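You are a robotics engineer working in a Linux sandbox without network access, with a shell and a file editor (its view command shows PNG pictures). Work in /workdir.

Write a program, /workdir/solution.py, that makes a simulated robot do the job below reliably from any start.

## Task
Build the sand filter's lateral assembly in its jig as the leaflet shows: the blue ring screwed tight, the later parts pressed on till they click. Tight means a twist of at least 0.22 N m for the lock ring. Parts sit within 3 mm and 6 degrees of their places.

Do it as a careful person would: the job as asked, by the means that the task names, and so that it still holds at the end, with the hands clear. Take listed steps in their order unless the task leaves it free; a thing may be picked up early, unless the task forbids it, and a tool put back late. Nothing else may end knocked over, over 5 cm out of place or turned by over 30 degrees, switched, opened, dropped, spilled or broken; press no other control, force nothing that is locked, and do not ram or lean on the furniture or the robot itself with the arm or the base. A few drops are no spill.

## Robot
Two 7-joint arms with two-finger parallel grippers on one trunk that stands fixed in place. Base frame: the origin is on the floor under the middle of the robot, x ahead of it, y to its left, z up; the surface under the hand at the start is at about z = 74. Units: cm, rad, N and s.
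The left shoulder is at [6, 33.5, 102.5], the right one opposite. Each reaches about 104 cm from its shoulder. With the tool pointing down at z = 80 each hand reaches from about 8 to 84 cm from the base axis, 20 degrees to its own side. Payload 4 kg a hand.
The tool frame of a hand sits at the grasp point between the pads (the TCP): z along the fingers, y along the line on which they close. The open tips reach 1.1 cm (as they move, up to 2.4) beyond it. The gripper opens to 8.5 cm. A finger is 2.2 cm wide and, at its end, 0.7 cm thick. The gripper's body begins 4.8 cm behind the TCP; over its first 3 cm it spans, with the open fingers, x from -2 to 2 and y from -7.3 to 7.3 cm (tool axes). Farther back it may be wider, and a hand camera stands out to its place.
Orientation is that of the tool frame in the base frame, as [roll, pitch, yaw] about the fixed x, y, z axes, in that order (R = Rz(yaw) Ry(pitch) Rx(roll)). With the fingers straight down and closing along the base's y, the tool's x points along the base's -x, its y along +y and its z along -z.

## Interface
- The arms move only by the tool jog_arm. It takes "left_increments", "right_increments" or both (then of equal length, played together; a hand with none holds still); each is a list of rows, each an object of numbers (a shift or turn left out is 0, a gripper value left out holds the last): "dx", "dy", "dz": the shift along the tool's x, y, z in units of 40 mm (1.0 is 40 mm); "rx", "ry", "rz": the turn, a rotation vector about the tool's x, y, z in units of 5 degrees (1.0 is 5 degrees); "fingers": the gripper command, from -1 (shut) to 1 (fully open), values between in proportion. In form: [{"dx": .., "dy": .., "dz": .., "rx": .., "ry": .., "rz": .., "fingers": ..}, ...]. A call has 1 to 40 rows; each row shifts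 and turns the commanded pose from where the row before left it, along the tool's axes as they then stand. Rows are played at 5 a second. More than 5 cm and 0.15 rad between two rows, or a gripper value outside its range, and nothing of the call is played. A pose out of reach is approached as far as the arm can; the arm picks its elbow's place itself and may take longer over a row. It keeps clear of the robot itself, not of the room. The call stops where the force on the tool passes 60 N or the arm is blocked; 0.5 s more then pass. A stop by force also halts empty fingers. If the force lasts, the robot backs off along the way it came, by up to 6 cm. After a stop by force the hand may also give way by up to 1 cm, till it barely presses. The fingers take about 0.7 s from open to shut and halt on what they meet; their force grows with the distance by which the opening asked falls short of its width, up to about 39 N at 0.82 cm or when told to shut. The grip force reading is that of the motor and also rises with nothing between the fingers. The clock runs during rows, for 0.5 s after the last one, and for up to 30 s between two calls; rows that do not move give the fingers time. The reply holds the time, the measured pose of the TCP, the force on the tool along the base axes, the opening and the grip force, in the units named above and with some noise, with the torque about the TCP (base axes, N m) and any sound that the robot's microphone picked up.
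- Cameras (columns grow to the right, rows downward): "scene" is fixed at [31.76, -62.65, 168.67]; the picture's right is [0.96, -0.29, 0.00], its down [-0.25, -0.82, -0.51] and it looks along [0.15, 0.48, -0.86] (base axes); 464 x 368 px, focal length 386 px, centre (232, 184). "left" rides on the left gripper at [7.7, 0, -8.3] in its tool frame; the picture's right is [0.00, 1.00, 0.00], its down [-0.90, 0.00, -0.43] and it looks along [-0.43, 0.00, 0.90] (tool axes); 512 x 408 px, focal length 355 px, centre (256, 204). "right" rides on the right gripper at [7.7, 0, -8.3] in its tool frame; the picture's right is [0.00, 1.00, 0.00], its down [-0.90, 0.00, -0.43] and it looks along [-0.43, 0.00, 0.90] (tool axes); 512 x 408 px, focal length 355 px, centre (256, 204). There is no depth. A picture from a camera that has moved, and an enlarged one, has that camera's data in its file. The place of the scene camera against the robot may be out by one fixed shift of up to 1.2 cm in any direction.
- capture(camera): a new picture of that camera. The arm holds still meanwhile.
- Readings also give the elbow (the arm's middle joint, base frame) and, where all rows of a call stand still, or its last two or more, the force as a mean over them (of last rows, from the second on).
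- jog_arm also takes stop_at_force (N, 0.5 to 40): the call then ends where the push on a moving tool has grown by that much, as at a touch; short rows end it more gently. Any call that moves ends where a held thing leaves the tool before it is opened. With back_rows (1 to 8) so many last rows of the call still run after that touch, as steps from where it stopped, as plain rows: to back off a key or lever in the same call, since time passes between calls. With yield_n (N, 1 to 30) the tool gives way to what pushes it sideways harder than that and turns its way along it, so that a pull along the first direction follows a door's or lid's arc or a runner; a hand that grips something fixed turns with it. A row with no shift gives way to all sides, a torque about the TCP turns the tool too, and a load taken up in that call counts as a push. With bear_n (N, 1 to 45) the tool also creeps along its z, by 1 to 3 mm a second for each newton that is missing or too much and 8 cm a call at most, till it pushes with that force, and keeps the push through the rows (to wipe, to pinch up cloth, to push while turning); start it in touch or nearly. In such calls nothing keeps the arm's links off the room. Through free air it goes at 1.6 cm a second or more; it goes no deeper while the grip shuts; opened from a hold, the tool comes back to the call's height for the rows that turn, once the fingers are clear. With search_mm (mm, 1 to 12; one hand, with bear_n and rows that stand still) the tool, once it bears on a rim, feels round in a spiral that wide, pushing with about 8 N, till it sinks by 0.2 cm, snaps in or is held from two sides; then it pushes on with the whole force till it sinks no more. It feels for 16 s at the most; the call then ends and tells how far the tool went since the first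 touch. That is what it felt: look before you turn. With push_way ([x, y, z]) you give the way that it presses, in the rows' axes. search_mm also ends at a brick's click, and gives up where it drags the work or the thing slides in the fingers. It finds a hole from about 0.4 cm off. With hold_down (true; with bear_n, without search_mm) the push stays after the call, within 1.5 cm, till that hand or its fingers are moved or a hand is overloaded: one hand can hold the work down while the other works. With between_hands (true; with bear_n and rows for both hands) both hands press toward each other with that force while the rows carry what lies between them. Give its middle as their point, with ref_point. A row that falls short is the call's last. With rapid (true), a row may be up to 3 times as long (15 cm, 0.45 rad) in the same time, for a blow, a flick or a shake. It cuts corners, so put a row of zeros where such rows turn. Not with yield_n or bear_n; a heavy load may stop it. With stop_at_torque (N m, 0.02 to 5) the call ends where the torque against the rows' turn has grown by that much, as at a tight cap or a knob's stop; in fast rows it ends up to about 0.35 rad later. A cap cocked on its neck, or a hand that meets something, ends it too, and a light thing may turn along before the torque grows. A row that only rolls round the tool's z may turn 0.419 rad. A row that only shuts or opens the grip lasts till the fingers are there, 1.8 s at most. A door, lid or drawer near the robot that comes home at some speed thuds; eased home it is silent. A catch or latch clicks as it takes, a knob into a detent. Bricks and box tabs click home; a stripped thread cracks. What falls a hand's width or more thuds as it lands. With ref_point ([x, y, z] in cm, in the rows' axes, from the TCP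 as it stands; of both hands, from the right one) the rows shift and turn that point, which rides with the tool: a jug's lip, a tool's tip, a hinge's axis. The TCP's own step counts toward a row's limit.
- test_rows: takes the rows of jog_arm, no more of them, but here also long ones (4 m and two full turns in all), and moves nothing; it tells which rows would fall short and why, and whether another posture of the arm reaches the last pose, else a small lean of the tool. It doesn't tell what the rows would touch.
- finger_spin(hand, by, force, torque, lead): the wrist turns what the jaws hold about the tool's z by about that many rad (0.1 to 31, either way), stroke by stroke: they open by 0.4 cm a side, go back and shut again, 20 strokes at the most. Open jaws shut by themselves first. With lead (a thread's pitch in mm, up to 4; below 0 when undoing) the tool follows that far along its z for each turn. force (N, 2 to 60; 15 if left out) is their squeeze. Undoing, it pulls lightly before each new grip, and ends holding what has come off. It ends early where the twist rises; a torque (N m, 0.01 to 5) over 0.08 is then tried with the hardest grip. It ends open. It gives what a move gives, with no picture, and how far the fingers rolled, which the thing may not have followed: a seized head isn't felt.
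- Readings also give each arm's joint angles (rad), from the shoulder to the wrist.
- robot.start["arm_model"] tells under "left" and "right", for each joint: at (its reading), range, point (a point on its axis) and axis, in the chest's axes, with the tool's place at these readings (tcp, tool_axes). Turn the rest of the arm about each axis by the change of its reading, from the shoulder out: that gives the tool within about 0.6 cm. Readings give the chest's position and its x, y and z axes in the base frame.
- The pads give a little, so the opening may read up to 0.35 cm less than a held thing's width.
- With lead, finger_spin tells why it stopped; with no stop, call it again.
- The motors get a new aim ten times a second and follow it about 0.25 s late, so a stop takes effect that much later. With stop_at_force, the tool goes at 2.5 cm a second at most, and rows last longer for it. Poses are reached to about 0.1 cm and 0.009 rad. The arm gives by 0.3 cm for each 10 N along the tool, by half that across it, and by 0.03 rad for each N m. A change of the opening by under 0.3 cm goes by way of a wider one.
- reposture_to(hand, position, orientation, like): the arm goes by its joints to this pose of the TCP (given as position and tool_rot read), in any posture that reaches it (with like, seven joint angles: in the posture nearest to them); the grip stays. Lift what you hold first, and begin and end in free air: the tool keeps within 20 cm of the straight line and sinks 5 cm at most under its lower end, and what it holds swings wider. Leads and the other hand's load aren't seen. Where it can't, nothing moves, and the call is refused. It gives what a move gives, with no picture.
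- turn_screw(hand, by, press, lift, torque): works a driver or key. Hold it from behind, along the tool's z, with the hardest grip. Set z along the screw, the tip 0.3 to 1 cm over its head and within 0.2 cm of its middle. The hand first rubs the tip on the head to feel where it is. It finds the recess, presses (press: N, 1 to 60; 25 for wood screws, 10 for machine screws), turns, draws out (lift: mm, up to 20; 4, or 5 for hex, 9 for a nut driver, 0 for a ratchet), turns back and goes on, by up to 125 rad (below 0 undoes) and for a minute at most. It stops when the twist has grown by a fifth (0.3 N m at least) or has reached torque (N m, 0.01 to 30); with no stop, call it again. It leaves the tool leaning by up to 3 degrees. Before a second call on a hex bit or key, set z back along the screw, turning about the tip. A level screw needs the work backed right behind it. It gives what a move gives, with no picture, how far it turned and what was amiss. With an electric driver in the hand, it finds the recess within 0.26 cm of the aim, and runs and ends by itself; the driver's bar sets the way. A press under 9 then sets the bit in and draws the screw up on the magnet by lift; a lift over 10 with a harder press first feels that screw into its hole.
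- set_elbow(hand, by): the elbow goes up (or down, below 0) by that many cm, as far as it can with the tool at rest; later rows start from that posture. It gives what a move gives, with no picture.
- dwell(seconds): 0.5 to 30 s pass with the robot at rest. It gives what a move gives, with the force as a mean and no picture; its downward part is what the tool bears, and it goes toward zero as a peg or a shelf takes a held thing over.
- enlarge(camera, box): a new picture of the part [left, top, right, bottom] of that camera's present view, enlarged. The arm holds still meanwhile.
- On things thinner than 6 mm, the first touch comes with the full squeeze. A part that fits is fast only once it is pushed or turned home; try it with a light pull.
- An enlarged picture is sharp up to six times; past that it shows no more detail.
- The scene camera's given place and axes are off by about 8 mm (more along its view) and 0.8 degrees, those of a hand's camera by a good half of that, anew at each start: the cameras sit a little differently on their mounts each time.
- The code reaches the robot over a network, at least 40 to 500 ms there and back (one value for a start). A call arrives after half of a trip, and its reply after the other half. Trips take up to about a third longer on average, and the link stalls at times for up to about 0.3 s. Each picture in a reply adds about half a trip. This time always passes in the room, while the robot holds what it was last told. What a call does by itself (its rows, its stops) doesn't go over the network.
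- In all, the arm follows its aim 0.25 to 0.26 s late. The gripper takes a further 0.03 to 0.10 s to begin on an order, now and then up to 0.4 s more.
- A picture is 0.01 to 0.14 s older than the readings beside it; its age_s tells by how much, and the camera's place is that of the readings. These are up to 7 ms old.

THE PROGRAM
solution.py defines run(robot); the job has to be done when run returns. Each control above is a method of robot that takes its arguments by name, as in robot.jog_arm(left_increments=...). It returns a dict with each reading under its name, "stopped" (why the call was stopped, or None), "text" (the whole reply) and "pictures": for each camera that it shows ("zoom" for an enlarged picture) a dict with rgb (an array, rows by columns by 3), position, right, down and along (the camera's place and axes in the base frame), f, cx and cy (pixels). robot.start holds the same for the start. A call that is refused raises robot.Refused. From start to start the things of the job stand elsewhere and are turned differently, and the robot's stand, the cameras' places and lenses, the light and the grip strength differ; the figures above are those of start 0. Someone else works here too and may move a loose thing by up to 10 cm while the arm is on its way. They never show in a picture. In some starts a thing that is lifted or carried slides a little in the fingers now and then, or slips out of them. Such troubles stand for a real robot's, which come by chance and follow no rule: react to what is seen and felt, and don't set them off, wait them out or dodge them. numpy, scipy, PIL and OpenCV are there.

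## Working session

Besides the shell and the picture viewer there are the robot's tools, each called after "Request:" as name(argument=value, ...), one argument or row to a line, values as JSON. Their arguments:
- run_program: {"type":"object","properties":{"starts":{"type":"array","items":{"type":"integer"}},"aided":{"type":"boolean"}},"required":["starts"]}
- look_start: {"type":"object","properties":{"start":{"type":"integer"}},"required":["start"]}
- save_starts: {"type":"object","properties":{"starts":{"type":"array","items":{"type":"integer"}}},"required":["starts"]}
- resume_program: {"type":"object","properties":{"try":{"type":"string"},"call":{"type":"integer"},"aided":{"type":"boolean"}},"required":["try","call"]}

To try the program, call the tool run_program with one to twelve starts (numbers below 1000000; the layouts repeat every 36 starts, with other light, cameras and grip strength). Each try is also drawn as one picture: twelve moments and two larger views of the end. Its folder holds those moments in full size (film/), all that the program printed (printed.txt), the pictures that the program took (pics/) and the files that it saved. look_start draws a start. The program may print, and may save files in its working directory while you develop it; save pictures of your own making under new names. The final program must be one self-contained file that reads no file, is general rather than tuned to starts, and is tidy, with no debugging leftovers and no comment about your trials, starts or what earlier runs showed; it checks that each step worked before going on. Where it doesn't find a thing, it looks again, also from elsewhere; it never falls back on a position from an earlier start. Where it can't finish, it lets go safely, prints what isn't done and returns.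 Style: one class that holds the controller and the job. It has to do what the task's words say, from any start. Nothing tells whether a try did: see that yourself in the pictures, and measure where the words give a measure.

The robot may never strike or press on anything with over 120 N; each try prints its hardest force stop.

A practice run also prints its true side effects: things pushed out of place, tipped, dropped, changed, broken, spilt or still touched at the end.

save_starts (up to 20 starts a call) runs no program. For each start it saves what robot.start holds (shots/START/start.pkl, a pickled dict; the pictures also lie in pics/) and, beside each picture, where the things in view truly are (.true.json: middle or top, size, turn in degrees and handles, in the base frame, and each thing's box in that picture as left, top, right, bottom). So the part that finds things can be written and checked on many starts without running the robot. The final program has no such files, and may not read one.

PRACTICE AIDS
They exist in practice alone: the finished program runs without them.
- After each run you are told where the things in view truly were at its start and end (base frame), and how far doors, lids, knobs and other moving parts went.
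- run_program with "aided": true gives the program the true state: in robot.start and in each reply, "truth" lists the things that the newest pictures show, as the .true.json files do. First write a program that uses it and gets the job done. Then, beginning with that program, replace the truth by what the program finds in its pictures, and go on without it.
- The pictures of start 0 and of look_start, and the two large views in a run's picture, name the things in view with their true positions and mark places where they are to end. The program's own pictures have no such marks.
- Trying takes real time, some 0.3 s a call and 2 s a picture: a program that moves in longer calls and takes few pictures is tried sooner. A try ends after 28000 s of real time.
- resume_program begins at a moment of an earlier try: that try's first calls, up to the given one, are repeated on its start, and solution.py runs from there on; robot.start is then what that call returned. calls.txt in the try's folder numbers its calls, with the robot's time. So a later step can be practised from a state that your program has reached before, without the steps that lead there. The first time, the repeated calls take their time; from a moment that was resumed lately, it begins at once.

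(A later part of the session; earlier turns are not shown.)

```bash
cd /workdir && ls && wc -l src/*.py && cat src/a_head.py src/b_models.py
```

```text
base0.py
base1.py
build.py
cal0_left.npy
cal0_right.npy
cal1.py
cal2.py
cals.pkl
col.py
dev_log.py
dev_p.py
dev_rec.py
dev_stress.py
dev_survey.py
dv.py
e1.py
e2.py
e3.py
e4.py
ed.py
exp1.py
exp2.py
expc.py
geo.py
lg.py
lg2.py
m1.py
m2.py
mkcal.py
mont.py
pics
runs
shots
solution.py
src
src_018
src_019
src_021
start0
t1.py
t10.py
t11.py
t12.py
t13.py
t14.py
t15.py
t16.py
t17.py
t18.py
t19.py
t2.py
t20.py
t21.py
t22.py
t23.py
t24.py
t25.py
t26.py
t27.py
t28.py
t29.py
t3.py
t30.py
t31.py
t32.py
t4.py
t5.py
t6.py
t7.py
t8.py
t9.py
t_dims.py
tab.py
v
  146 src/a_head.py
  163 src/b_models.py
  226 src/c_vision.py
  214 src/d_search.py
   98 src/d_terrain.py
  332 src/e_control.py
  389 src/f_job.py
 1568 total
"""Builds the sand filter's lateral assembly in its jig, in the order of the leaflet.

Each hand camera is first calibrated on the hub, then the table is surveyed. Every part is
measured by fitting its model to the edges in the pictures: where it lies, how it sits in the
fingers and, once let go, whether it sits in its place.
Units are cm, rad and N. A pose is a 4 x 4 matrix; a part's origin is its middle, its z its axis.
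"""
from contextlib import suppress
from itertools import product
from types import SimpleNamespace as Record

import cv2
import numpy as np
from scipy.ndimage import map_coordinates
from scipy.optimize import least_squares
from scipy.spatial.transform import Rotation

AHEAD, LEFT, UP = np.eye(3)
FLIP = np.diag([1.0, -1.0, -1.0, 1.0])
SIDE = {'left': 1, 'right': -1}
OTHER = {'left': 'right', 'right': 'left'}


# ---------------------------------------------------------------- geometry

def unit(vector):
    return vector / np.linalg.norm(vector, axis=-1, keepdims=True)


def dot(a, b):
    return np.sum(a * b, axis=-1)


def level(azimuth):
    return np.array([np.cos(azimuth), np.sin(azimuth), 0.0])


def bearing(vector):
    return np.arctan2(vector[1], vector[0])


def wrap(angle):
    return (angle + np.pi) % (2 * np.pi) - np.pi


def angle_between(a, b):
    return np.arctan2(np.linalg.norm(np.cross(a, b), axis=-1), dot(a, b))


def turn(vector):
    return Rotation.from_rotvec(vector).as_matrix()


def turn_vector(matrix):
    return Rotation.from_matrix(matrix).as_rotvec()


def swing(a, b):
    """The rotation vector of the shortest turn from direction a to direction b."""
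    axis = np.cross(a, b)
    return angle_between(a, b) * (unit(axis) if np.linalg.norm(axis) > 1e-9 else AHEAD)


def pose_of(point=(0, 0, 0), axes=np.eye(3)):
    pose = np.eye(4)
    pose[:3, :3], pose[:3, 3] = axes, point
    return pose


def inverse(pose):
    return pose_of(-pose[:3, 3] @ pose[:3, :3], pose[:3, :3].T)


def shifted(pose, shift):
    return pose_of(pose[:3, 3] + shift, pose[:3, :3])


def backed(pose, distance):
    return shifted(pose, -distance * pose[:3, 2])


def spun(angle):
    return pose_of(axes=turn(UP * angle))


def level_spin(pose):
    """The spin about a pose's z that brings its x as far up as it goes."""
    return spun(np.arctan2(pose[2, 1], pose[2, 0]) if abs(pose[2, 2]) < 0.9 else 0)


def carry(pose, points):
    return points @ pose[:3, :3].T + pose[:3, 3]


def gap(a, b):
    return np.linalg.norm(a[:3, 3] - b[:3, 3])


def rows_between(a, b):
    """How many rows of jog_arm it takes from one pose to another."""
    return max(gap(a, b) / 4.5, np.linalg.norm(turn_vector(a[:3, :3].T @ b[:3, :3])) / 0.145)


def subdivided(last, poses):
    """The poses that follow last, with more between those that are too far apart for one row."""
    for pose in poses:
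        count = max(int(np.ceil(rows_between(last, pose) - 1e-6)), 1)
        twist = turn_vector(last[:3, :3].T @ pose[:3, :3])
        for share in np.arange(1, count + 1) / count:
            yield pose_of(last[:3, 3] + share * (pose - last)[:3, 3], last[:3, :3] @ turn(share * twist))
        last = pose


def thinned(poses):
    """The poses without those that one row can pass over."""
    kept = [poses[0]]
    for pose, following in zip(poses[1:], poses[2:]):
        if rows_between(kept[-1], following) > 1:
            kept.append(pose)
    return kept + [poses[-1]]


def tool_axes(azimuth, lean):
    """Fingers down with the camera toward azimuth, then turned by the rotation vector lean."""
    return turn(lean) @ np.column_stack([level(azimuth), level(azimuth - np.pi / 2), -UP])


def azimuth_and_lean(pose):
    lean = swing(-UP, pose[:3, 2])
    return bearing(turn(-lean) @ pose[:3, 0]), lean


def circle(height, radius, corners=48, offset=0.0):
    angles = np.arange(corners) * 2 * np.pi / corners
    return np.column_stack([offset + radius * np.cos(angles), radius * np.sin(angles), np.full(corners, height)])


def resample(loop, lengths, spacing):
    """Evenly spaced points on a closed polyline, and the number of the side that each lies on."""
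    ends = np.concatenate([[0], np.cumsum(lengths)])
    spots = np.arange(spacing / 2, ends[-1], spacing)
    sides = np.searchsorted(ends, spots) - 1
    share = ((spots - ends[sides]) / lengths[sides])[:, None]
    return loop[sides] * (1 - share) + np.roll(loop, -1, axis=0)[sides] * share, sides


# ---------------------------------------------------------------- the hand

WRIST, UPPER_ARM, FOREARM = 31.0, 42.1, 31.45
FINGER_PLAY = 1.3       # by so much the fingers open wider than the part that they take


def tip_reach(opening):
    """How far the finger tips stand beyond the TCP."""
    return np.sqrt(5.715 ** 2 - (opening / 2 - 0.5) ** 2) - 3.26


def hand_boxes(opening):
    """The hand as boxes [low, high] in the tool frame: first the fingers, then the rest."""
    half, tip = opening / 2, tip_reach(opening)
    finger = [((-1.1, half, tip - 3.8), (1.1, half + 0.75, tip)),
              ((-1.1, half + 0.7, tip - 4.0), (1.1, half + 1.45, tip - 0.7)),
              ((-1.95, half + 0.2, -6.0), (1.95, half + 3.1, tip - 3.5))]
    boxes = []
    for (x0, y0, z0), (x1, y1, z1) in finger:
        boxes += [((x0, y0, z0), (x1, y1, z1)), ((x0, -y1, z0), (x1, -y0, z1))]
    boxes += [((-2.0, -7.0, -10.0), (2.0, 7.0, -4.8)),          # knuckles
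              ((-4.4, -4.4, -36.0), (4.4, 4.4, -7.8)),          # palm and wrist
              ((4.0, -2.3, -13.0), (11.0, 2.3, -7.0)),          # camera
              ((4.0, -4.6, -22.0), (9.5, 4.6, -13.0))]          # the wrist's own camera housing
    return np.array(boxes)


def box_points(boxes, spacing):
    """Points all over the surfaces of the boxes."""
    points = []
    for low, high in boxes:
        axes = [np.linspace(a, b, int(np.ceil((b - a) / spacing)) + 1) for a, b in zip(low, high)]
        lattice = np.array(list(product(*axes)))
        points.append(lattice[np.any((lattice == low) | (lattice == high), axis=1)])
    return np.vstack(points)


# ---------------------------------------------------------------- the parts

def piece(colour, *profile, corners=48):
    """A convex piece of a part: the hull of the circles (height, radius) about its axis."""
    return Record(colour=colour, profile=np.array(profile),
                  points=np.vstack([circle(height, radius, corners) for height, radius in profile]))


def grip(station, slant, bite, width):
    """The tool's pose on a part, slanted from its upper end, the tips bite cm past its axis at station."""
    axes = turn(LEFT * slant) @ FLIP[:3, :3]
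    return pose_of(UP * station + axes[:, 2] * (bite - tip_reach(width)), axes)


def end_grips(width, floor):
    """Grips over the upper end, down to floor. A grip is (tool's pose, width, drawback, whether it is firm)."""
    return [(grip(floor + 1.1 * abs(np.sin(slant)), slant, 0, width), width, 4 * slant ** 2, True)
            for slant in np.radians(np.arange(-30, 31, 10))]


def side_grips(width, stations, depths):
    """Grips from the side, with a corner of the fingers so deep past the axis."""
    grips = []
    for station, depth, slant, spin in product(stations, depths, np.radians(np.arange(45, 136, 15)), (0, np.pi)):
        sine, cosine = np.sin(slant), abs(np.cos(slant))
        drawback = (0.5 + 0.8 * cosine) / depth + 0.2 * abs(station - stations[0])
        grips.append((grip(station, slant, (depth - 1.1 * cosine) / sine, width) @ spun(spin), width, drawback, True))
    return grips


def rim_grips(width, station, slants, offset=np.eye(4)):
    """Grips on the rim of a flat part, good enough to turn it over."""
    return [(offset @ grip(station, slant, 0.9, width) @ spun(spin), width, 1.0, False)
            for slant, spin in product(np.radians(slants), (0, np.pi))]


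def make_kind(name, pieces, rims, seats, entry, grips, clicks=False):
    """A kind of part.

    rims are edges within its outline, seen from where they run anticlockwise; seats are its poses on
    the hub, and entry is the height over a seat at which it first meets the assembly.
    """
    points = np.vstack([body.points for body in pieces])
    half_length, radius = points[:, 2].max(), points[:, 0].max()

    def leaves_room(pose, width):
        spots = carry(pose, box_points(hand_boxes(width)[4:], 0.8))
        return not np.any((np.hypot(*spots[:, :2].T) < width / 2 + 0.4) & (abs(spots[:, 2]) < half_length + 0.4))

    poses, widths, drawbacks, firm = map(np.array, zip(*(entry for entry in grips if leaves_room(*entry[:2]))))
    return Record(name=name, pieces=pieces, rims=rims, seats=seats, entry=entry, clicks=clicks, grips=poses,
                  widths=widths, drawbacks=drawbacks, firm=firm, colour=pieces[0].colour, points=points,
                  half_length=half_length, radius=radius, flat=half_length < 0.6 * radius)


def post_top(azimuth):
    """The top face of the hub's post at that corner of the octagon."""
    a, b = level(azimuth - np.pi / 8), level(azimuth + np.pi / 8)
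    to_a, to_b = np.cross(UP, a), np.cross(b, UP)
    return np.array([5.5 * a + 1.18 * to_a, 5.953 * level(azimuth), 5.5 * b + 1.18 * to_b,
                     4.7 * b + 1.18 * to_b, 5.087 * level(azimuth), 4.7 * a + 1.18 * to_a]) + 0.3 * UP


SPIGOT = 3.7            # from the hub's axis, along its x
HUB_HEIGHT = 4.5        # of its middle over the table
JIG_RADIUS, JIG_HEIGHT = 15.8, 1.2
THREAD_LENGTH, THREAD_PITCH_MM, TIGHT_TORQUE = 0.9, 3, 0.3
SLOTS = [turn(UP * (k + 0.5) * np.pi / 4) for k in range(8)]
HUB = Record(name='hub', pieces=[],
             rims=[circle(3.25, 2.096), circle(3.25, 1.637), circle(1.28, 0.615, offset=SPIGOT),
                   circle(1.28, 0.432, offset=SPIGOT)] + [post_top(k * np.pi / 4) for k in range(8)])

LATERAL = make_kind(
    'lateral',
    [piece('white', (-3.99, 1.3), (4.69, 1.3), (5.13, 1.18), (5.42, 0.8)),
     piece('white', (-5.23, 0.9), (-3.99, 0.9)), piece('white', (-5.42, 1.25), (-5.23, 1.25))],
    rims=[], seats=[pose_of(slot @ (9.73, 0, -1.35), slot @ np.column_stack([UP, -LEFT, AHEAD])) for slot in SLOTS],
    entry=3.05, grips=side_grips(2.6, (0, -1.4, 1.2), (0.7, 0.35)))
COVER = make_kind(
    'hub cover', [piece('grey', (-0.9, 5.91), (-0.37, 5.91), corners=8), piece('grey', (-0.37, 2.7), (0.9, 2.7))],
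    rims=[circle(0.9, 2.7), circle(0.9, 2.18), circle(-0.9, 2.18)[::-1], circle(-0.38, 0.94, offset=SPIGOT),
          circle(-0.38, 0.725, offset=SPIGOT), circle(-0.9, 0.725, offset=SPIGOT)[::-1]],
    seats=[pose_of((0, 0, 1.2))], entry=3.0,
    grips=end_grips(5.4, -0.2) + rim_grips(3.75, -0.63, range(150, 211, 15), spun(np.pi / 8) @ pose_of(3.6 * LEFT)))
RING = make_kind(
    'lock ring', [piece('blue', (-0.8, 2.9), (0.8, 2.9))],
    rims=[circle(0.8, 2.15), circle(-0.8, 2.15)[::-1]], seats=[pose_of((0, 0, 3.8))], entry=0.3,
    grips=end_grips(5.8, -0.45) + rim_grips(5.8, 0, range(45, 121, 15)))
TUBE = make_kind(
    'air bleed tube',
    [piece('yellow', (-6.25, 0.38), (6.13, 0.38), (6.25, 0.32)), piece('black', (4.87, 0.59), (5.47, 0.59))],
    rims=[], seats=[pose_of((SPIGOT, 0, 4.9))], entry=2.7, clicks=True,
    grips=end_grips(1.2, 3.5) + side_grips(1.2, (5.0,), (0.35,)))
SCREEN = make_kind(
    'bleed screen', [piece('red', (-1.3, 0.8), (1.1, 0.8), (1.3, 0.6))],
    rims=[circle(1.3, 0.6), circle(-1.3, 0.8)[::-1], circle(-1.3, 0.42)[::-1]],
    seats=[pose_of((SPIGOT, 0, 11.7))], entry=0.75, clicks=True,
    grips=end_grips(1.6, -0.8) + side_grips(1.6, (0.2,), (0.5,)))
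STANDPIPE = make_kind(
    'standpipe', [piece('white', (-9.5, 1.6), (9.5, 1.6)), piece('blue', (6.7, 1.9), (7.3, 1.9))],
    rims=[circle(9.5, 1.6), circle(9.5, 1.25), circle(-9.5, 1.25)[::-1]],
    seats=[pose_of((0, 0, 9.2))], entry=3.6, clicks=True,
    grips=end_grips(3.2, 7.5) + side_grips(3.2, (3.5, 1.0, -1.5), (1.1, 0.6)))
CUP = make_kind(
    'diffuser cup',
    [piece('black', (-0.4, 1.98), (1.14, 2.79), (2.5, 2.79)), piece('black', (-2.5, 1.98), (-0.4, 1.98))],
    rims=[circle(2.5, 2.79), circle(2.5, 2.5), circle(-2.5, 1.65)[::-1]],
    seats=[pose_of((0, 0, 19.2))], entry=2.0, clicks=True,
    grips=end_grips(5.6, 0.6) + side_grips(5.6, (1.6,), (1.4,)))
SHIELD = make_kind(
    'sand shield',
    [piece('orange', (-0.84, 2.8), (-0.6, 2.8), (-0.37, 2.53)), piece('orange', (-1.4, 2.26), (-0.84, 2.4)),
     piece('orange', (-0.37, 0.89), (1.13, 0.89), (1.4, 0.73))],
    rims=[circle(1.4, 0.73), circle(-1.4, 2.26)[::-1]], seats=[pose_of((0, 0, 22.5))], entry=0.6, clicks=True,
    grips=end_grips(1.8, -0.2) + rim_grips(5.6, -0.72, range(45, 166, 15)))
KINDS = (LATERAL, COVER, RING, TUBE, SCREEN, STANDPIPE, CUP, SHIELD)


def is_seat(kind, target):
    return any(target is seat for seat in kind.seats)


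def awkwardness(kind, pose):
    """What speaks against setting a part down like that."""
    return 0 if kind is LATERAL else 2 * angle_between(pose[:3, 2], UP) + 4 * (kind is TUBE)
```

```bash
cd /workdir && cat src/c_vision.py src/d_search.py src/d_terrain.py
```

```text
# ---------------------------------------------------------------- pictures

def camera_pose(picture):
    axes = np.column_stack([picture[name] for name in ('right', 'down', 'along')])
    return pose_of(picture['position'], Rotation.from_matrix(axes).as_matrix())


def make_view(picture, mount, tint, tool, opening):
    """A hand camera's picture with all that measuring in it takes; mount corrects the camera's pose."""
    rgb = np.asarray(picture['rgb'])
    return Record(rgb=rgb, soft=8 * np.log(cv2.GaussianBlur(rgb.astype(np.float32), (0, 0), 0.8) + 40),
                  masks=colour_masks(rgb, tint), camera=camera_pose(picture) @ mount, focal=picture['f'],
                  centre=np.array([picture['cx'], picture['cy']]) - 0.5, tool=tool, opening=opening, tint=tint)


def project(view, points):
    seen = (points - view.camera[:3, 3]) @ view.camera[:3, :3]
    return view.centre + view.focal * seen[..., :2] / np.maximum(seen[..., 2:], 0.5)


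def at_height(view, pixels, height):
    """Where the rays through these pixels meet a level plane."""
    flat = (np.asarray(pixels, float) - view.centre) / view.focal
    rays = np.concatenate([flat, np.ones_like(flat[..., :1])], axis=-1) @ view.camera[:3, :3].T
    return view.camera[:3, 3] + rays * (height - view.camera[2, 3]) / rays[..., 2:]


def sample(image, pixels, outside=0.0):
    return map_coordinates(image, [pixels[..., 1], pixels[..., 0]], float, order=1, cval=outside)


def disc(radius):
    return cv2.getStructuringElement(cv2.MORPH_ELLIPSE, (2 * radius + 1,) * 2)


def pixels_per_cm(view, point):
    return view.focal / max((point - view.camera[:3, 3]) @ view.camera[:3, 2], 3.0)


def tints(rgb):
    """Red and blue against green as logarithms, and the brightness, for each pixel."""
    soft = cv2.GaussianBlur(rgb.astype(np.float32), (0, 0), 0.7) + 4
    return np.log(soft[..., 0] / soft[..., 1]), np.log(soft[..., 2] / soft[..., 1]), soft.mean(axis=2)


def table_tint(pictures):
    """The commonest beige in these pictures of one camera: the white balance for it."""
    red, blue, light = (np.concatenate([x.ravel() for x in band]) for band in zip(*map(tints, pictures)))
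    beige = (abs(red - 0.07) < 0.13) & (abs(blue + 0.15) < 0.11) & (light > 60) & (light < 225)
    tint = np.array([0.07, -0.15])
    for radius in (1.0, 0.08, 0.04, 0.03):
        near = beige & (np.hypot(red - tint[0], blue - tint[1]) < radius)
        if near.any():
            tint = np.array([np.median(red[near]), np.median(blue[near])])
    return tint


def colour_masks(rgb, tint):
    """Sorts the pixels by colour, judged against the table's tint and brightness."""
    red, blue, light = tints(rgb)
    red, blue = red - tint[0], blue - tint[1]
    table = (abs(red + 0.4 * blue) < 0.055) & (abs(blue) < 0.07)
    green = (red < -0.3) & (blue > 0.03) & (blue < 0.33)
    known = np.concatenate([light[table], light[green] / 0.7])
    light = light / np.median(known if known.size > 2000 else light)
    lit = light > 0.14
    masks = {'green': green & lit,
             'wood': (red > 0.04) & (red < 0.3) & (blue < -0.05) & (blue > -0.36) & lit,
             'white': (abs(red + 0.07) < 0.085) & (blue > 0.07) & (blue < 0.24) & (light > 0.85),
             'grey': (red < -0.07) & (red > -0.27) & (blue > 0.17) & (blue < 0.38) & (light > 0.55) & (light < 1.3),
             'blue': (red < -0.25) & (blue > 0.42) & lit,
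             'red': (red > 0.38) & (abs(blue - 0.06) < 0.2) & lit,
             'orange': (red > np.where(rgb[..., 0] > 244, 0.16, 0.3)) & (blue < -0.08) & lit,
             'yellow': (abs(red) < 0.22) & (blue < -0.3) & lit,
             'black': (light < 0.43) | (light < 0.68) & (blue > 0.08) & (red > -0.3),
             'table': table & (light > 0.6) & (light < 1.3)}
    mint = (red < -0.15) & (red > -0.32) & (blue > 0.02) & (blue < 0.16)
    masks['ground'] = table & (light < 1.35) | green | mint | masks['black'] | masks['wood']
    return {name: mask.astype(np.uint8) for name, mask in masks.items()}


def visible(view, points):
    """Which points lie inside the picture and not behind the camera's own fingers."""
    pixels = project(view, points)
    inside = np.all((pixels > 3) & (pixels < np.array(view.rgb.shape[1::-1]) - 4), axis=-1)
    to_tool = inverse(view.tool)
    eye = carry(to_tool, view.camera[:3, 3])
    rays = carry(to_tool, points) - eye
    cuts = (hand_boxes(view.opening)[:8, :, None] - eye) / np.where(rays == 0, 1e-9, rays)
    enter, leave = cuts.min(axis=1).max(axis=-1), cuts.max(axis=1).min(axis=-1)
    return inside & ~np.any((enter < leave) & (enter > 0) & (enter < 0.97), axis=0)


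def hulls(kind, pose, view):
    """For each piece of a part, the corners of its outline in the picture and on the part."""
    found = []
    for body in kind.pieces:
        pixels = project(view, carry(pose, body.points))
        order = cv2.convexHull(pixels.astype(np.float32), returnPoints=False).ravel()
        found.append((pixels[order], body.points[order], body.colour))
    return found


def silhouette(view, polygons):
    mask = np.zeros(view.rgb.shape[:2], np.uint8)
    for polygon in polygons:
        cv2.fillPoly(mask, [np.round(polygon * 16).astype(np.int32)], 1, shift=4)
    return mask


def edges(kind, pose, view, spacing=4.0):
    """Points along the edges that a part shows: (on the part, normal in the picture, colour inside)."""
    loops = hulls(kind, pose, view)
    covered = silhouette(view, [pixels for pixels, _, _ in loops])
    for rim in kind.rims:
        points = carry(pose, rim)
        if unit(view.camera[:3, 3] - points[0]) @ unit(np.cross(points[1] - points[0], points[2] - points[1])) > 0.2:
            loops.append((project(view, points), rim, None))
    found = []
    for pixels, corners, colour in loops:
        steps = np.roll(pixels, -1, axis=0) - pixels
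        lengths = np.linalg.norm(steps, axis=1) + 1e-9
        points, sides = resample(corners, lengths, np.clip(lengths.sum() / 24, 1.0, spacing))
        normals = (steps[:, ::-1] * [1, -1] / lengths[:, None])[sides]
        keep = visible(view, carry(pose, points))
        if colour:
            keep &= sample(covered, project(view, carry(pose, points)) + 2.0 * normals) == 0
        if keep.any():
            found.append((points[keep], normals[keep], colour))
    return found


def edge_offsets(view, pixels, normals, colour, reach):
    """How far along its normal the likeliest edge lies from each pixel, and whether there is one."""
    step = max(0.5, reach / 16)
    offsets = np.arange(-round(reach / step) - 4, round(reach / step) + 5) * step
    spots = (pixels[:, None] + offsets[None, :, None] * normals[:, None]).astype(np.float32)
    profile = cv2.remap(view.soft, spots[..., 0], spots[..., 1], cv2.INTER_LINEAR, borderMode=cv2.BORDER_REPLICATE)
    slope = np.linalg.norm(profile[:, 5:-3] - profile[:, 3:-5], axis=2)
    merit = np.sqrt(slope) * np.exp(-0.6 * (offsets[4:-4] / reach) ** 2)
    if colour:
        mask = sample(view.masks[colour], spots)
        merit *= 0.3 + np.maximum(mask[:, :-8] + mask[:, 1:-7] - mask[:, 8:] - mask[:, 7:-1], 0) / 2
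    peak = (slope[:, 1:-1] >= slope[:, :-2]) & (slope[:, 1:-1] > np.maximum(slope[:, 2:], 0.22))
    rows, best = np.arange(len(pixels)), np.argmax(merit[:, 1:-1] * peak, axis=1) + 1
    before, top, after = (slope[rows, best + k] for k in (-1, 0, 1))
    fine = np.clip(0.5 * (before - after) / np.minimum(before - 2 * top + after, -1e-6), -0.5, 0.5)
    return offsets[best + 4] + fine * step, peak[rows, best - 1]


def edge_equations(kind, pose, view, reach):
    """A row for each edge point found, and the count of those sought.

    A row holds the point's offset in cm, then its derivatives by the part's motion, by the
    camera's motion and by the blur that makes an outline seem to swell or shrink.
    """
    scale = pixels_per_cm(view, pose[:3, 3])
    axes, equations, sought = view.camera[:3, :3], [np.zeros((0, 14))], 0
    for points, normals, colour in edges(kind, pose, view):
        points = carry(pose, points)
        offsets, found = edge_offsets(view, project(view, points), normals, colour, max(reach * scale, 2.0))
        seen = (points - view.camera[:3, 3]) @ axes
        slant = -np.sum(normals * seen[:, :2], axis=1) / seen[:, 2]
        slope = np.column_stack([normals, slant]) * view.focal / seen[:, 2:]
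        in_base = slope @ axes.T
        rows = np.column_stack([offsets, in_base, np.cross(points - pose[:3, 3], in_base),
                                -slope, np.cross(slope, seen), np.full(len(points), bool(colour))])
        equations.append(rows[found] / scale)
        sought += len(points)
    return np.vstack(equations), sought


def fit(kind, pose, views, spread, reaches, frame=np.eye(3), lens=0.0):
    """Moves a part's pose until its edges lie on those in the views.

    spread is the doubt about the given pose: three shifts and three turns in the axes of frame.
    With lens > 0 the camera's mounting is fitted too, and the views are corrected in place.
    """
    doubt = np.concatenate([spread, np.repeat([0.5, 0.01], 3) * lens, [0.5]]) + 1e-6
    basis = np.eye(13)
    basis[:3, :3] = basis[3:6, 3:6] = frame
    total = np.zeros(13)
    for reach in reaches:
        blocks = [edge_equations(kind, pose, view, reach)[0] for view in views]
        counts = [len(rows) for rows in blocks]
        noise = np.repeat([max(reach / 4, 0.5 / pixels_per_cm(view, pose[:3, 3])) for view in views], counts)
        weight = np.repeat([min(1, 25 / (count + 1)) for count in counts], counts) / noise ** 2
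        offsets, slopes = np.vstack(blocks)[:, 0], np.vstack(blocks)[:, 1:] @ basis
        change = np.zeros(13)
        for slack in (4, 2, 1.5, 1.5, 1.5):
            trust = weight / (1 + ((offsets - slopes @ change) / (slack * noise)) ** 2) ** 2
            change = np.linalg.solve(slopes.T * trust @ slopes + np.diag(doubt ** -2.0),
                                     slopes.T @ (trust * offsets) - total / doubt ** 2)
        total[:12] += change[:12]
        pose = pose_of(pose[:3, 3] + frame @ change[:3], turn(frame @ change[3:6]) @ pose[:3, :3])
        for view in views if lens else ():
            view.camera = view.camera @ pose_of(change[6:9], turn(change[9:12]))
    return pose


def support(kind, pose, views):
    """The share of a part's edges that the views show where the pose puts them, blur allowed for."""
    hits = sought = 0
    for view in views:
        rows, count = edge_equations(kind, pose, view, 0.12)
        outline = rows[:, -1] > 0
        swell = np.clip(np.median(rows[outline, 0]), -0.05, 0.05) if outline.any() else 0
        hits += np.sum(abs(rows[:, 0] - swell * outline) < max(0.05, 0.8 / pixels_per_cm(view, pose[:3, 3])))
        sought += count
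    return hits / max(sought, 30)


def track(kind, guesses, views, spread, frame=np.eye(3)):
    """The best of a narrow and a wide fit from each guess in turn, until one is convincing, and its support."""
    best, most = guesses[0], 0
    for guess in guesses:
        for reaches in ((0.2, 0.15, 0.1, 0.08), (0.8, 0.5, 0.3, 0.2, 0.12, 0.08)):
            pose = fit(kind, guess, views, spread, reaches, frame)
            share = support(kind, pose, views)
            if share > most + (0.02 if guess is guesses[0] else 0.08):
                best, most = pose, share
        if most > 0.75:
            break
    return best, most


# ---------------------------------------------------------------- finding things

FAINT, LIKELY, CERTAIN = 0.2, 0.55, 0.85        # grades of likeness
WORK_RADIUS, FARTHEST = 68, 98                  # parts are sought so far from the hub and so far ahead


def find_jig(views, table):
    """The middle of the green disc, or None."""
    x, y = np.meshgrid(np.arange(10, 110, 0.5), np.arange(-70, 70, 0.5), indexing='ij')
    spots = np.column_stack([x.ravel(), y.ravel(), np.full(x.size, table + JIG_HEIGHT)])
    green, seen = np.zeros(x.size), np.zeros(x.size)
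    for view in views:
        shown = visible(view, spots)
        green += shown * sample(view.masks['green'], project(view, spots))
        seen += shown
    radius = np.hypot(*np.mgrid[-40:41, -40:41]) / 2
    pattern = ((radius > 7) & (radius < JIG_RADIUS)) * 1.0 - ((radius > JIG_RADIUS) & (radius < JIG_RADIUS + 3))
    match = cv2.filter2D((green / np.maximum(seen, 1)).reshape(x.shape), -1, pattern / np.sum(pattern > 0))
    return spots[match.argmax()] if match.max() > 0.5 else None


def match_hub(view, pose):
    """How well the hub's lit top faces match the picture, and the pixel of its middle where they do."""
    size = 12 / pixels_per_cm(view, pose[:3, 3])
    picture = cv2.resize(view.rgb[..., 0], None, fx=size, fy=size, interpolation=cv2.INTER_AREA)
    middle = project(view, pose[:3, 3])
    faces = np.zeros((161, 161), np.uint8)
    cv2.fillPoly(faces, [np.round(16 * ((project(view, carry(pose, rim)) - middle) * size + 80)).astype(np.int32)
                         for rim in HUB.rims], 255, cv2.LINE_AA, 4)
    picture, faces = (cv2.GaussianBlur(image.astype(np.float32), (0, 0), 1) for image in (picture, faces))
    _, score, _, corner = cv2.minMaxLoc(cv2.matchTemplate(picture, faces, cv2.TM_CCOEFF_NORMED))
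    return score, (np.array(corner) + 80.5) / size - 0.5


def calibrate(views, plain, guess):
    """Fits the hub and the camera's mounting to views of the hub; the first so many show it plainly from above.

    Returns the hub's pose, the correction of the camera's pose and the share of edges found.
    """
    turned = [guess @ spun(angle) for angle in np.radians(np.arange(0, 45, 5))]
    hub = max(turned, key=lambda pose: sum(match_hub(view, pose)[0] for view in views[:plain]))
    pixels = [match_hub(view, hub)[1] for view in views[:plain]]
    cameras = [view.camera for view in views]

    def misfit(change):
        for view, camera in zip(views, cameras):
            view.camera = camera @ pose_of(change[3:6], turn(change[6:]))
        errors = [(project(view, hub[:3, 3] + change[:3]) - pixel) / pixels_per_cm(view, hub[:3, 3])
                  for view, pixel in zip(views, pixels)]
        return np.concatenate([np.ravel(errors) / 0.06, change / np.repeat([3, 0.5, 0.01], 3)])

    change = least_squares(misfit, np.zeros(9), loss='soft_l1').x
    misfit(change)
    hub = fit(HUB, shifted(hub, change[:3]), views, np.array([0.5, 0.5, 0.5, 0.002, 0.002, 0.1]),
              reaches=(0.3, 0.3, 0.2, 0.2, 0.12, 0.08, 0.08), lens=1.0)
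    turned = [hub @ spun(k * np.pi / 4) for k in range(8)]
    hub = max(turned, key=lambda pose: support(Record(pieces=[], rims=HUB.rims[2:4]), pose, views))
    return hub, inverse(cameras[0]) @ views[0].camera, support(HUB, hub, views)


def rests(kind, table):
    """Poses in which a part can rest on the table; the two ways round of a lying one count as one."""
    poses = []
    if kind is not LATERAL:
        poses += [pose_of(UP * (table + kind.half_length), turn(UP * spin))
                  for spin in (np.radians([0, 15, 30]) if kind is COVER else [0])]
    if kind.half_length > 0.8 * kind.radius:
        count = int(np.clip(6 * kind.half_length, 6, 36))
        poses += [pose_of(UP * (table + kind.radius), turn(swing(UP, level(np.pi * k / count)))) for k in range(count)]
    return poses


def variants(kind, pose):
    """The poses in which a part has much the same outline as in this one."""
    if kind is COVER:
        return [pose @ spun(k * np.pi / 4) for k in range(8)]
    if kind is RING:
        return [pose if pose[2, 2] > 0 else pose @ FLIP]
    poses = [pose, pose @ FLIP] if pose[2, 2] < 0.7 or kind in (CUP, STANDPIPE) else [pose]
    if kind is TUBE:
        poses = [other @ pose_of(UP * slide) for other in poses for slide in (0, -1, 1)]
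    return poses


def outline_pattern(kind, pose, view, size):
    """Weights about the part's middle: for its colour just inside its outline, against it just outside."""
    middle = project(view, pose[:3, 3])
    loops = [(pixels - middle) * size for pixels, _, _ in hulls(kind, pose, view)]
    half = np.ceil(abs(np.vstack(loops)).max(axis=0)).astype(int) + 4
    body = np.zeros(2 * half[::-1] + 1, np.uint8)
    for loop in loops:
        cv2.fillPoly(body, [np.round((loop + half) * 16).astype(np.int32)], 1, shift=4)
    inner, outer = body - cv2.erode(body, disc(3)), cv2.dilate(body, disc(3)) - body
    return (inner / inner.sum() - outer / outer.sum()).astype(np.float32)


def outline_map(kind, view, poses):
    """For each pixel, how well the part's outline fits with its middle there, and in which of the poses."""
    size = 6 * (view.camera[2, 3] - poses[0][2, 3]) / view.focal
    mask = cv2.resize(view.masks[kind.colour].astype(np.float32), None, fx=size, fy=size, interpolation=cv2.INTER_AREA)
    best, which = np.zeros_like(mask), np.zeros(mask.shape, int)
    _, _, blobs, middles = cv2.connectedComponentsWithStats(cv2.dilate((mask > 0.4).astype(np.uint8), disc(2)))
    for (left, top, width, height, area), middle in zip(blobs[1:], middles[1:]):
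        if area < 36 * kind.radius * kind.half_length + 30:
            continue
        window = np.s_[max(top - 3, 0):top + height + 3, max(left - 3, 0):left + width + 3]
        for number, pose in enumerate(poses):
            there = pose_of(at_height(view, (middle + 0.5) / size - 0.5, pose[2, 3]), pose[:3, :3])
            if 8 < gap(there, view.camera) < 3 * (view.camera[2, 3] - pose[2, 3]):
                score = cv2.filter2D(mask[window], -1, outline_pattern(kind, there, view, size),
                                     borderType=cv2.BORDER_CONSTANT)
                which[window][score > best[window]] = number
                best[window] = np.maximum(best[window], score)
    full = view.rgb.shape[1::-1]
    return cv2.resize(best, full), cv2.resize(which.astype(np.uint8), full, interpolation=cv2.INTER_NEAREST)


def sightings(kind, views, table):
    """Rough poses, the likeliest first, where several views agree on the part's outline."""
    poses = rests(kind, table)
    maps = [outline_map(kind, view, poses) for view in views]
    loose = [cv2.dilate(score, disc(2)) for score, _ in maps]
    found = []
    for view, (score, which) in zip(views, maps):
        for row, column in np.argwhere((score > 0.3) & (score == cv2.dilate(score, disc(5)))):
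            rest, rises = poses[which[row, column]], np.arange(0, 9, 0.3)
            ray = np.array([at_height(view, (column, row), rest[2, 3] + rise) for rise in rises])
            shown = np.array([visible(other, ray) for other in views])
            votes = np.array([sample(image, project(other, ray)) for other, image in zip(views, loose)])
            merit = (votes * shown).sum(axis=0) / (shown.sum(axis=0) + 0.3) - 0.02 * rises
            found.append((merit.max() + 0.2 * score[row, column], pose_of(ray[merit.argmax()], rest[:3, :3])))
    kept = []
    for merit, pose in sorted(found, key=lambda entry: -entry[0]):
        if merit > 0.3 and all(gap(pose, other) > 1.2 or abs(pose[:3, 2] @ other[:3, 2]) < 0.9 for other in kept):
            kept.append(pose)
    return kept


def likeness(kind, pose, views):
    """From 0 to 1: how far the views show the part's edges and colours where the pose puts them."""
    tinted = []
    for colour in {body.colour for body in kind.pieces}:
        shares = []
        for view in views:
            for points, normals, _ in (edge for edge in edges(kind, pose, view) if edge[2] == colour):
                pixels = project(view, carry(pose, points))
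                step = normals * max(0.25 * pixels_per_cm(view, pose[:3, 3]), 2)
                shares.append(sample(view.masks[colour], pixels - step) - sample(view.masks[colour], pixels + step))
        share = np.mean(np.concatenate(shares)) if shares else 0.0
        tinted.append(min(share / 0.6, 1) if colour == kind.colour else 0.75 + 0.25 * np.clip(share / 0.3, 0, 1))
    return support(kind, pose, views) * np.prod(tinted)


def refine(kind, pose, views, tilt=None):
    """The pose near a rough one, either way round, that suits the views best, and its likeness."""
    tilt = tilt or (0.15 if pose[2, 2] < 0.7 else 0.02)
    spread = np.array([1, 1, 0.7, tilt, tilt, 0.2])
    pose = fit(kind, pose, views, spread, (0.9, 0.6, 0.4, 0.25))
    tried = [fit(kind, other, views, spread / 2, (0.3, 0.15, 0.1)) for other in variants(kind, pose)]
    return max(((other, likeness(kind, other, views)) for other in tried), key=lambda entry: entry[1])


def refine_any_way(kind, poses, views, table):
    """Like refine, from several poses; a stubby part that doesn't match well is tried in every attitude."""
    def merit(entry):
        return entry[1] - max(table - 0.4 - carry(entry[0], kind.points)[:, 2].min(), 0)

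    best = max((refine(kind, pose, views) for pose in poses), key=merit)
    if best[1] < (CERTAIN if kind.flat else 0.75) and kind.half_length < 2 * kind.radius:
        axes = [np.sqrt(1 - height ** 2) * level(2.4 * number) + height * UP
                for number, height in enumerate(np.linspace(1, -1, 25))]
        other = max((refine(kind, pose_of(best[0][:3, 3], turn(swing(UP, axis))), views, 0.3) for axis in axes), key=merit)
        if merit(other) > merit(best) + 0.03:
            return other
    return best


def spine(part):
    length = max(part.kind.half_length - part.kind.radius, 0)
    return carry(part.pose, np.outer(np.linspace(-length, length, 15), UP))


def motion(kind, before, after):
    """How far the farthest-moved point of a part goes from one pose to another."""
    return np.linalg.norm(carry(after, kind.points) - carry(before, kind.points), axis=1).max()


def separation(part, other):
    """Roughly the free space between two parts; below zero they overlap."""
    return np.linalg.norm(spine(part)[:, None] - spine(other), axis=2).min() - part.kind.radius - other.kind.radius


def showing(views, pose):
    return [view for view in views if visible(view, pose[None, :3, 3])[0]]


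def distinct(part, others):
    return all(separation(part, other) > -1.2 for other in others if other.kind.colour == part.kind.colour)


def detect(kind, views, hub, known, lift):
    """What might be new parts of that kind about the hub, some lift over the table; the likeliest first."""
    found = []
    rough = [pose for pose in sightings(kind, views, hub[2, 3] - HUB_HEIGHT + lift)
             if gap(pose, hub) < WORK_RADIUS and pose[0, 3] < FARTHEST]
    for pose in rough[:6 + 3 * len(kind.seats)]:
        part, seen = Record(kind=kind, pose=pose, shunned=[]), showing(views, pose)
        if seen and distinct(part, known + [other for other in found if other.score > CERTAIN]):
            part.pose, score = refine(kind, pose, seen)
            part.score = score if len(seen) > 1 else min(score, CERTAIN)
            found.append(part)
    return sorted((part for part in found if part.score > FAINT), key=lambda part: -part.score)


# ---------------------------------------------------------------- obstacles

CELL, MAP_CORNER, MAP_SHAPE = 0.25, np.array([5.0, -85.0]), (440, 680)
BOARD_HEIGHT, TALLEST = 1.0, 28
TOUCHING = 10           # the cost of a pose in which the hand touches something
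HOPELESS = 50           # the cost from which on a move isn't tried


def map_index(points):
    index = np.clip(np.round((points[..., :2] - MAP_CORNER) / CELL).astype(int), 0, np.array(MAP_SHAPE) - 1)
    return index[..., 0], index[..., 1]


def footprint(points):
    corners = cv2.convexHull(((points[:, :2] - MAP_CORNER)[:, ::-1] / CELL).astype(np.float32))
    return cv2.fillConvexPoly(np.zeros(MAP_SHAPE, np.uint8), np.round(corners * 16).astype(np.int32), 1, shift=4)


def stamp(heights, points):
    """Raises the map to the highest of the points, all over their hull."""
    np.maximum(heights, np.float32(points[:, 2].max()), out=heights, where=footprint(points) > 0)


def jig_bodies(hub):
    """The corners of the jig's disc and cradles and of the hub's posts, spigot and tube."""
    cradle = np.array(list(product((12.8, 13.8), (-2.0, 2.0), (-1.6,))))
    bodies = [circle(JIG_HEIGHT - HUB_HEIGHT, JIG_RADIUS), np.vstack(HUB.rims[4:]), HUB.rims[2], HUB.rims[0]]
    return [carry(hub, body) for body in bodies + [cradle @ slot.T for slot in SLOTS]]


def strange_things(view, hub, parts):
    """The pixels that show neither table, boards and floor nor the jig, a known part or the fingers."""
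    bodies = [np.vstack(jig_bodies(hub))] + [carry(part.pose, part.kind.points) for part in parts]
    bodies += [carry(view.tool, np.array(list(product(*box.T)))) for box in hand_boxes(view.opening)[:6]]
    ahead = [body for body in bodies if np.all((body - view.camera[:3, 3]) @ view.camera[:3, 2] > 1)]
    known = silhouette(view, [cv2.convexHull(project(view, body).astype(np.float32)) for body in ahead])
    strange = cv2.morphologyEx(1 - (view.masks['ground'] | cv2.dilate(known, disc(2))), cv2.MORPH_OPEN, disc(2))
    strange = cv2.morphologyEx(strange, cv2.MORPH_CLOSE, disc(6))
    return cv2.drawContours(strange, cv2.findContours(strange, cv2.RETR_EXTERNAL, cv2.CHAIN_APPROX_SIMPLE)[0], -1, 1, -1)


def share_shown(views, masks, points):
    """In what share of the views that show a point it lies on their mask; nan where none shows it."""
    shown = np.array([visible(view, points) for view in views])
    hits = np.array([sample(mask, project(view, points)) for view, mask in zip(views, masks)])
    return np.sum(hits * shown, axis=0) / np.where(shown.any(axis=0), shown.sum(axis=0), np.nan)


def map_table(views, hub, parts):
    """Maps of the heights of all but the parts, and of where the table is bare.

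    A strange thing counts as solid from the table up to where some view looks past it.
    """
    table = hub[2, 3] - HUB_HEIGHT
    index = np.indices(MAP_SHAPE)[:, ::2, ::2]
    spots = np.column_stack([index.reshape(2, -1).T * CELL + MAP_CORNER, np.full(index[0].size, table)])
    strange = [strange_things(view, hub, parts) for view in views]
    wood, bare = (share_shown(views, [view.masks[name] for view in views], spots) > 0.45 for name in ('wood', 'table'))
    rises, solid = np.zeros(len(spots)), share_shown(views, strange, spots) > 0.9
    for rise in range(1, TALLEST):
        rises[solid] = rise
        solid[solid] = ~(share_shown(views, strange, spots[solid] + UP * rise) < 0.9)
    wood, bare, rises = (cv2.resize(image.reshape(index[0].shape).astype(np.float32), MAP_SHAPE[::-1],
                                    interpolation=cv2.INTER_NEAREST) for image in (wood, bare, rises))
    wood = cv2.morphologyEx(wood, cv2.MORPH_OPEN, disc(2))
    heights = np.maximum(cv2.morphologyEx(rises, cv2.MORPH_OPEN, disc(1)), wood * BOARD_HEIGHT) + np.float32(table)
    for body in jig_bodies(hub):
        stamp(heights, body)
    return heights, cv2.morphologyEx(bare, cv2.MORPH_CLOSE, disc(2)) > 0


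def with_parts(heights, parts):
    """The map with these parts on it, also widened by several margins."""
    heights = heights.copy()
    for part in parts:
        for body in part.kind.pieces:
            stamp(heights, carry(part.pose, body.points))
    return Record(exact=heights, close=cv2.dilate(heights, disc(2)), wide=cv2.dilate(heights, disc(9)))


def sinking(heights, poses, points):
    """For each pose, how deep each of the points that ride on it lies in the map."""
    moved = points @ poses[:, :3, :3].transpose(0, 2, 1) + poses[:, None, :3, 3]
    return heights[map_index(moved)] - moved[..., 2]


def crowding(ground, poses, width):
    """For each pose of a hand about a part of that width: 0 with room to spare, over TOUCHING if it has none."""
    boxes = hand_boxes(width + FINGER_PLAY)
    fingers = np.vstack([box_points(boxes[:4], 0.75), box_points(hand_boxes(width)[:2], 1.2)])
    body = box_points(boxes[4:], 1.6)
    touch = np.hstack([sinking(ground.exact, poses, fingers) + 0.15, sinking(ground.close, poses, body) + 0.3])
    touch = np.clip(touch, 0, 1).sum(axis=1)
    near_fingers = np.clip(sinking(ground.close, poses, fingers).max(axis=1) + 0.3, 0, 1)
    near_body = np.clip(sinking(ground.wide, poses, body).max(axis=1) + 1, 0, 2)
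    return TOUCHING * (touch > 0) + 3 * np.sqrt(touch) + 1.5 * near_fingers + 2 * near_body
```

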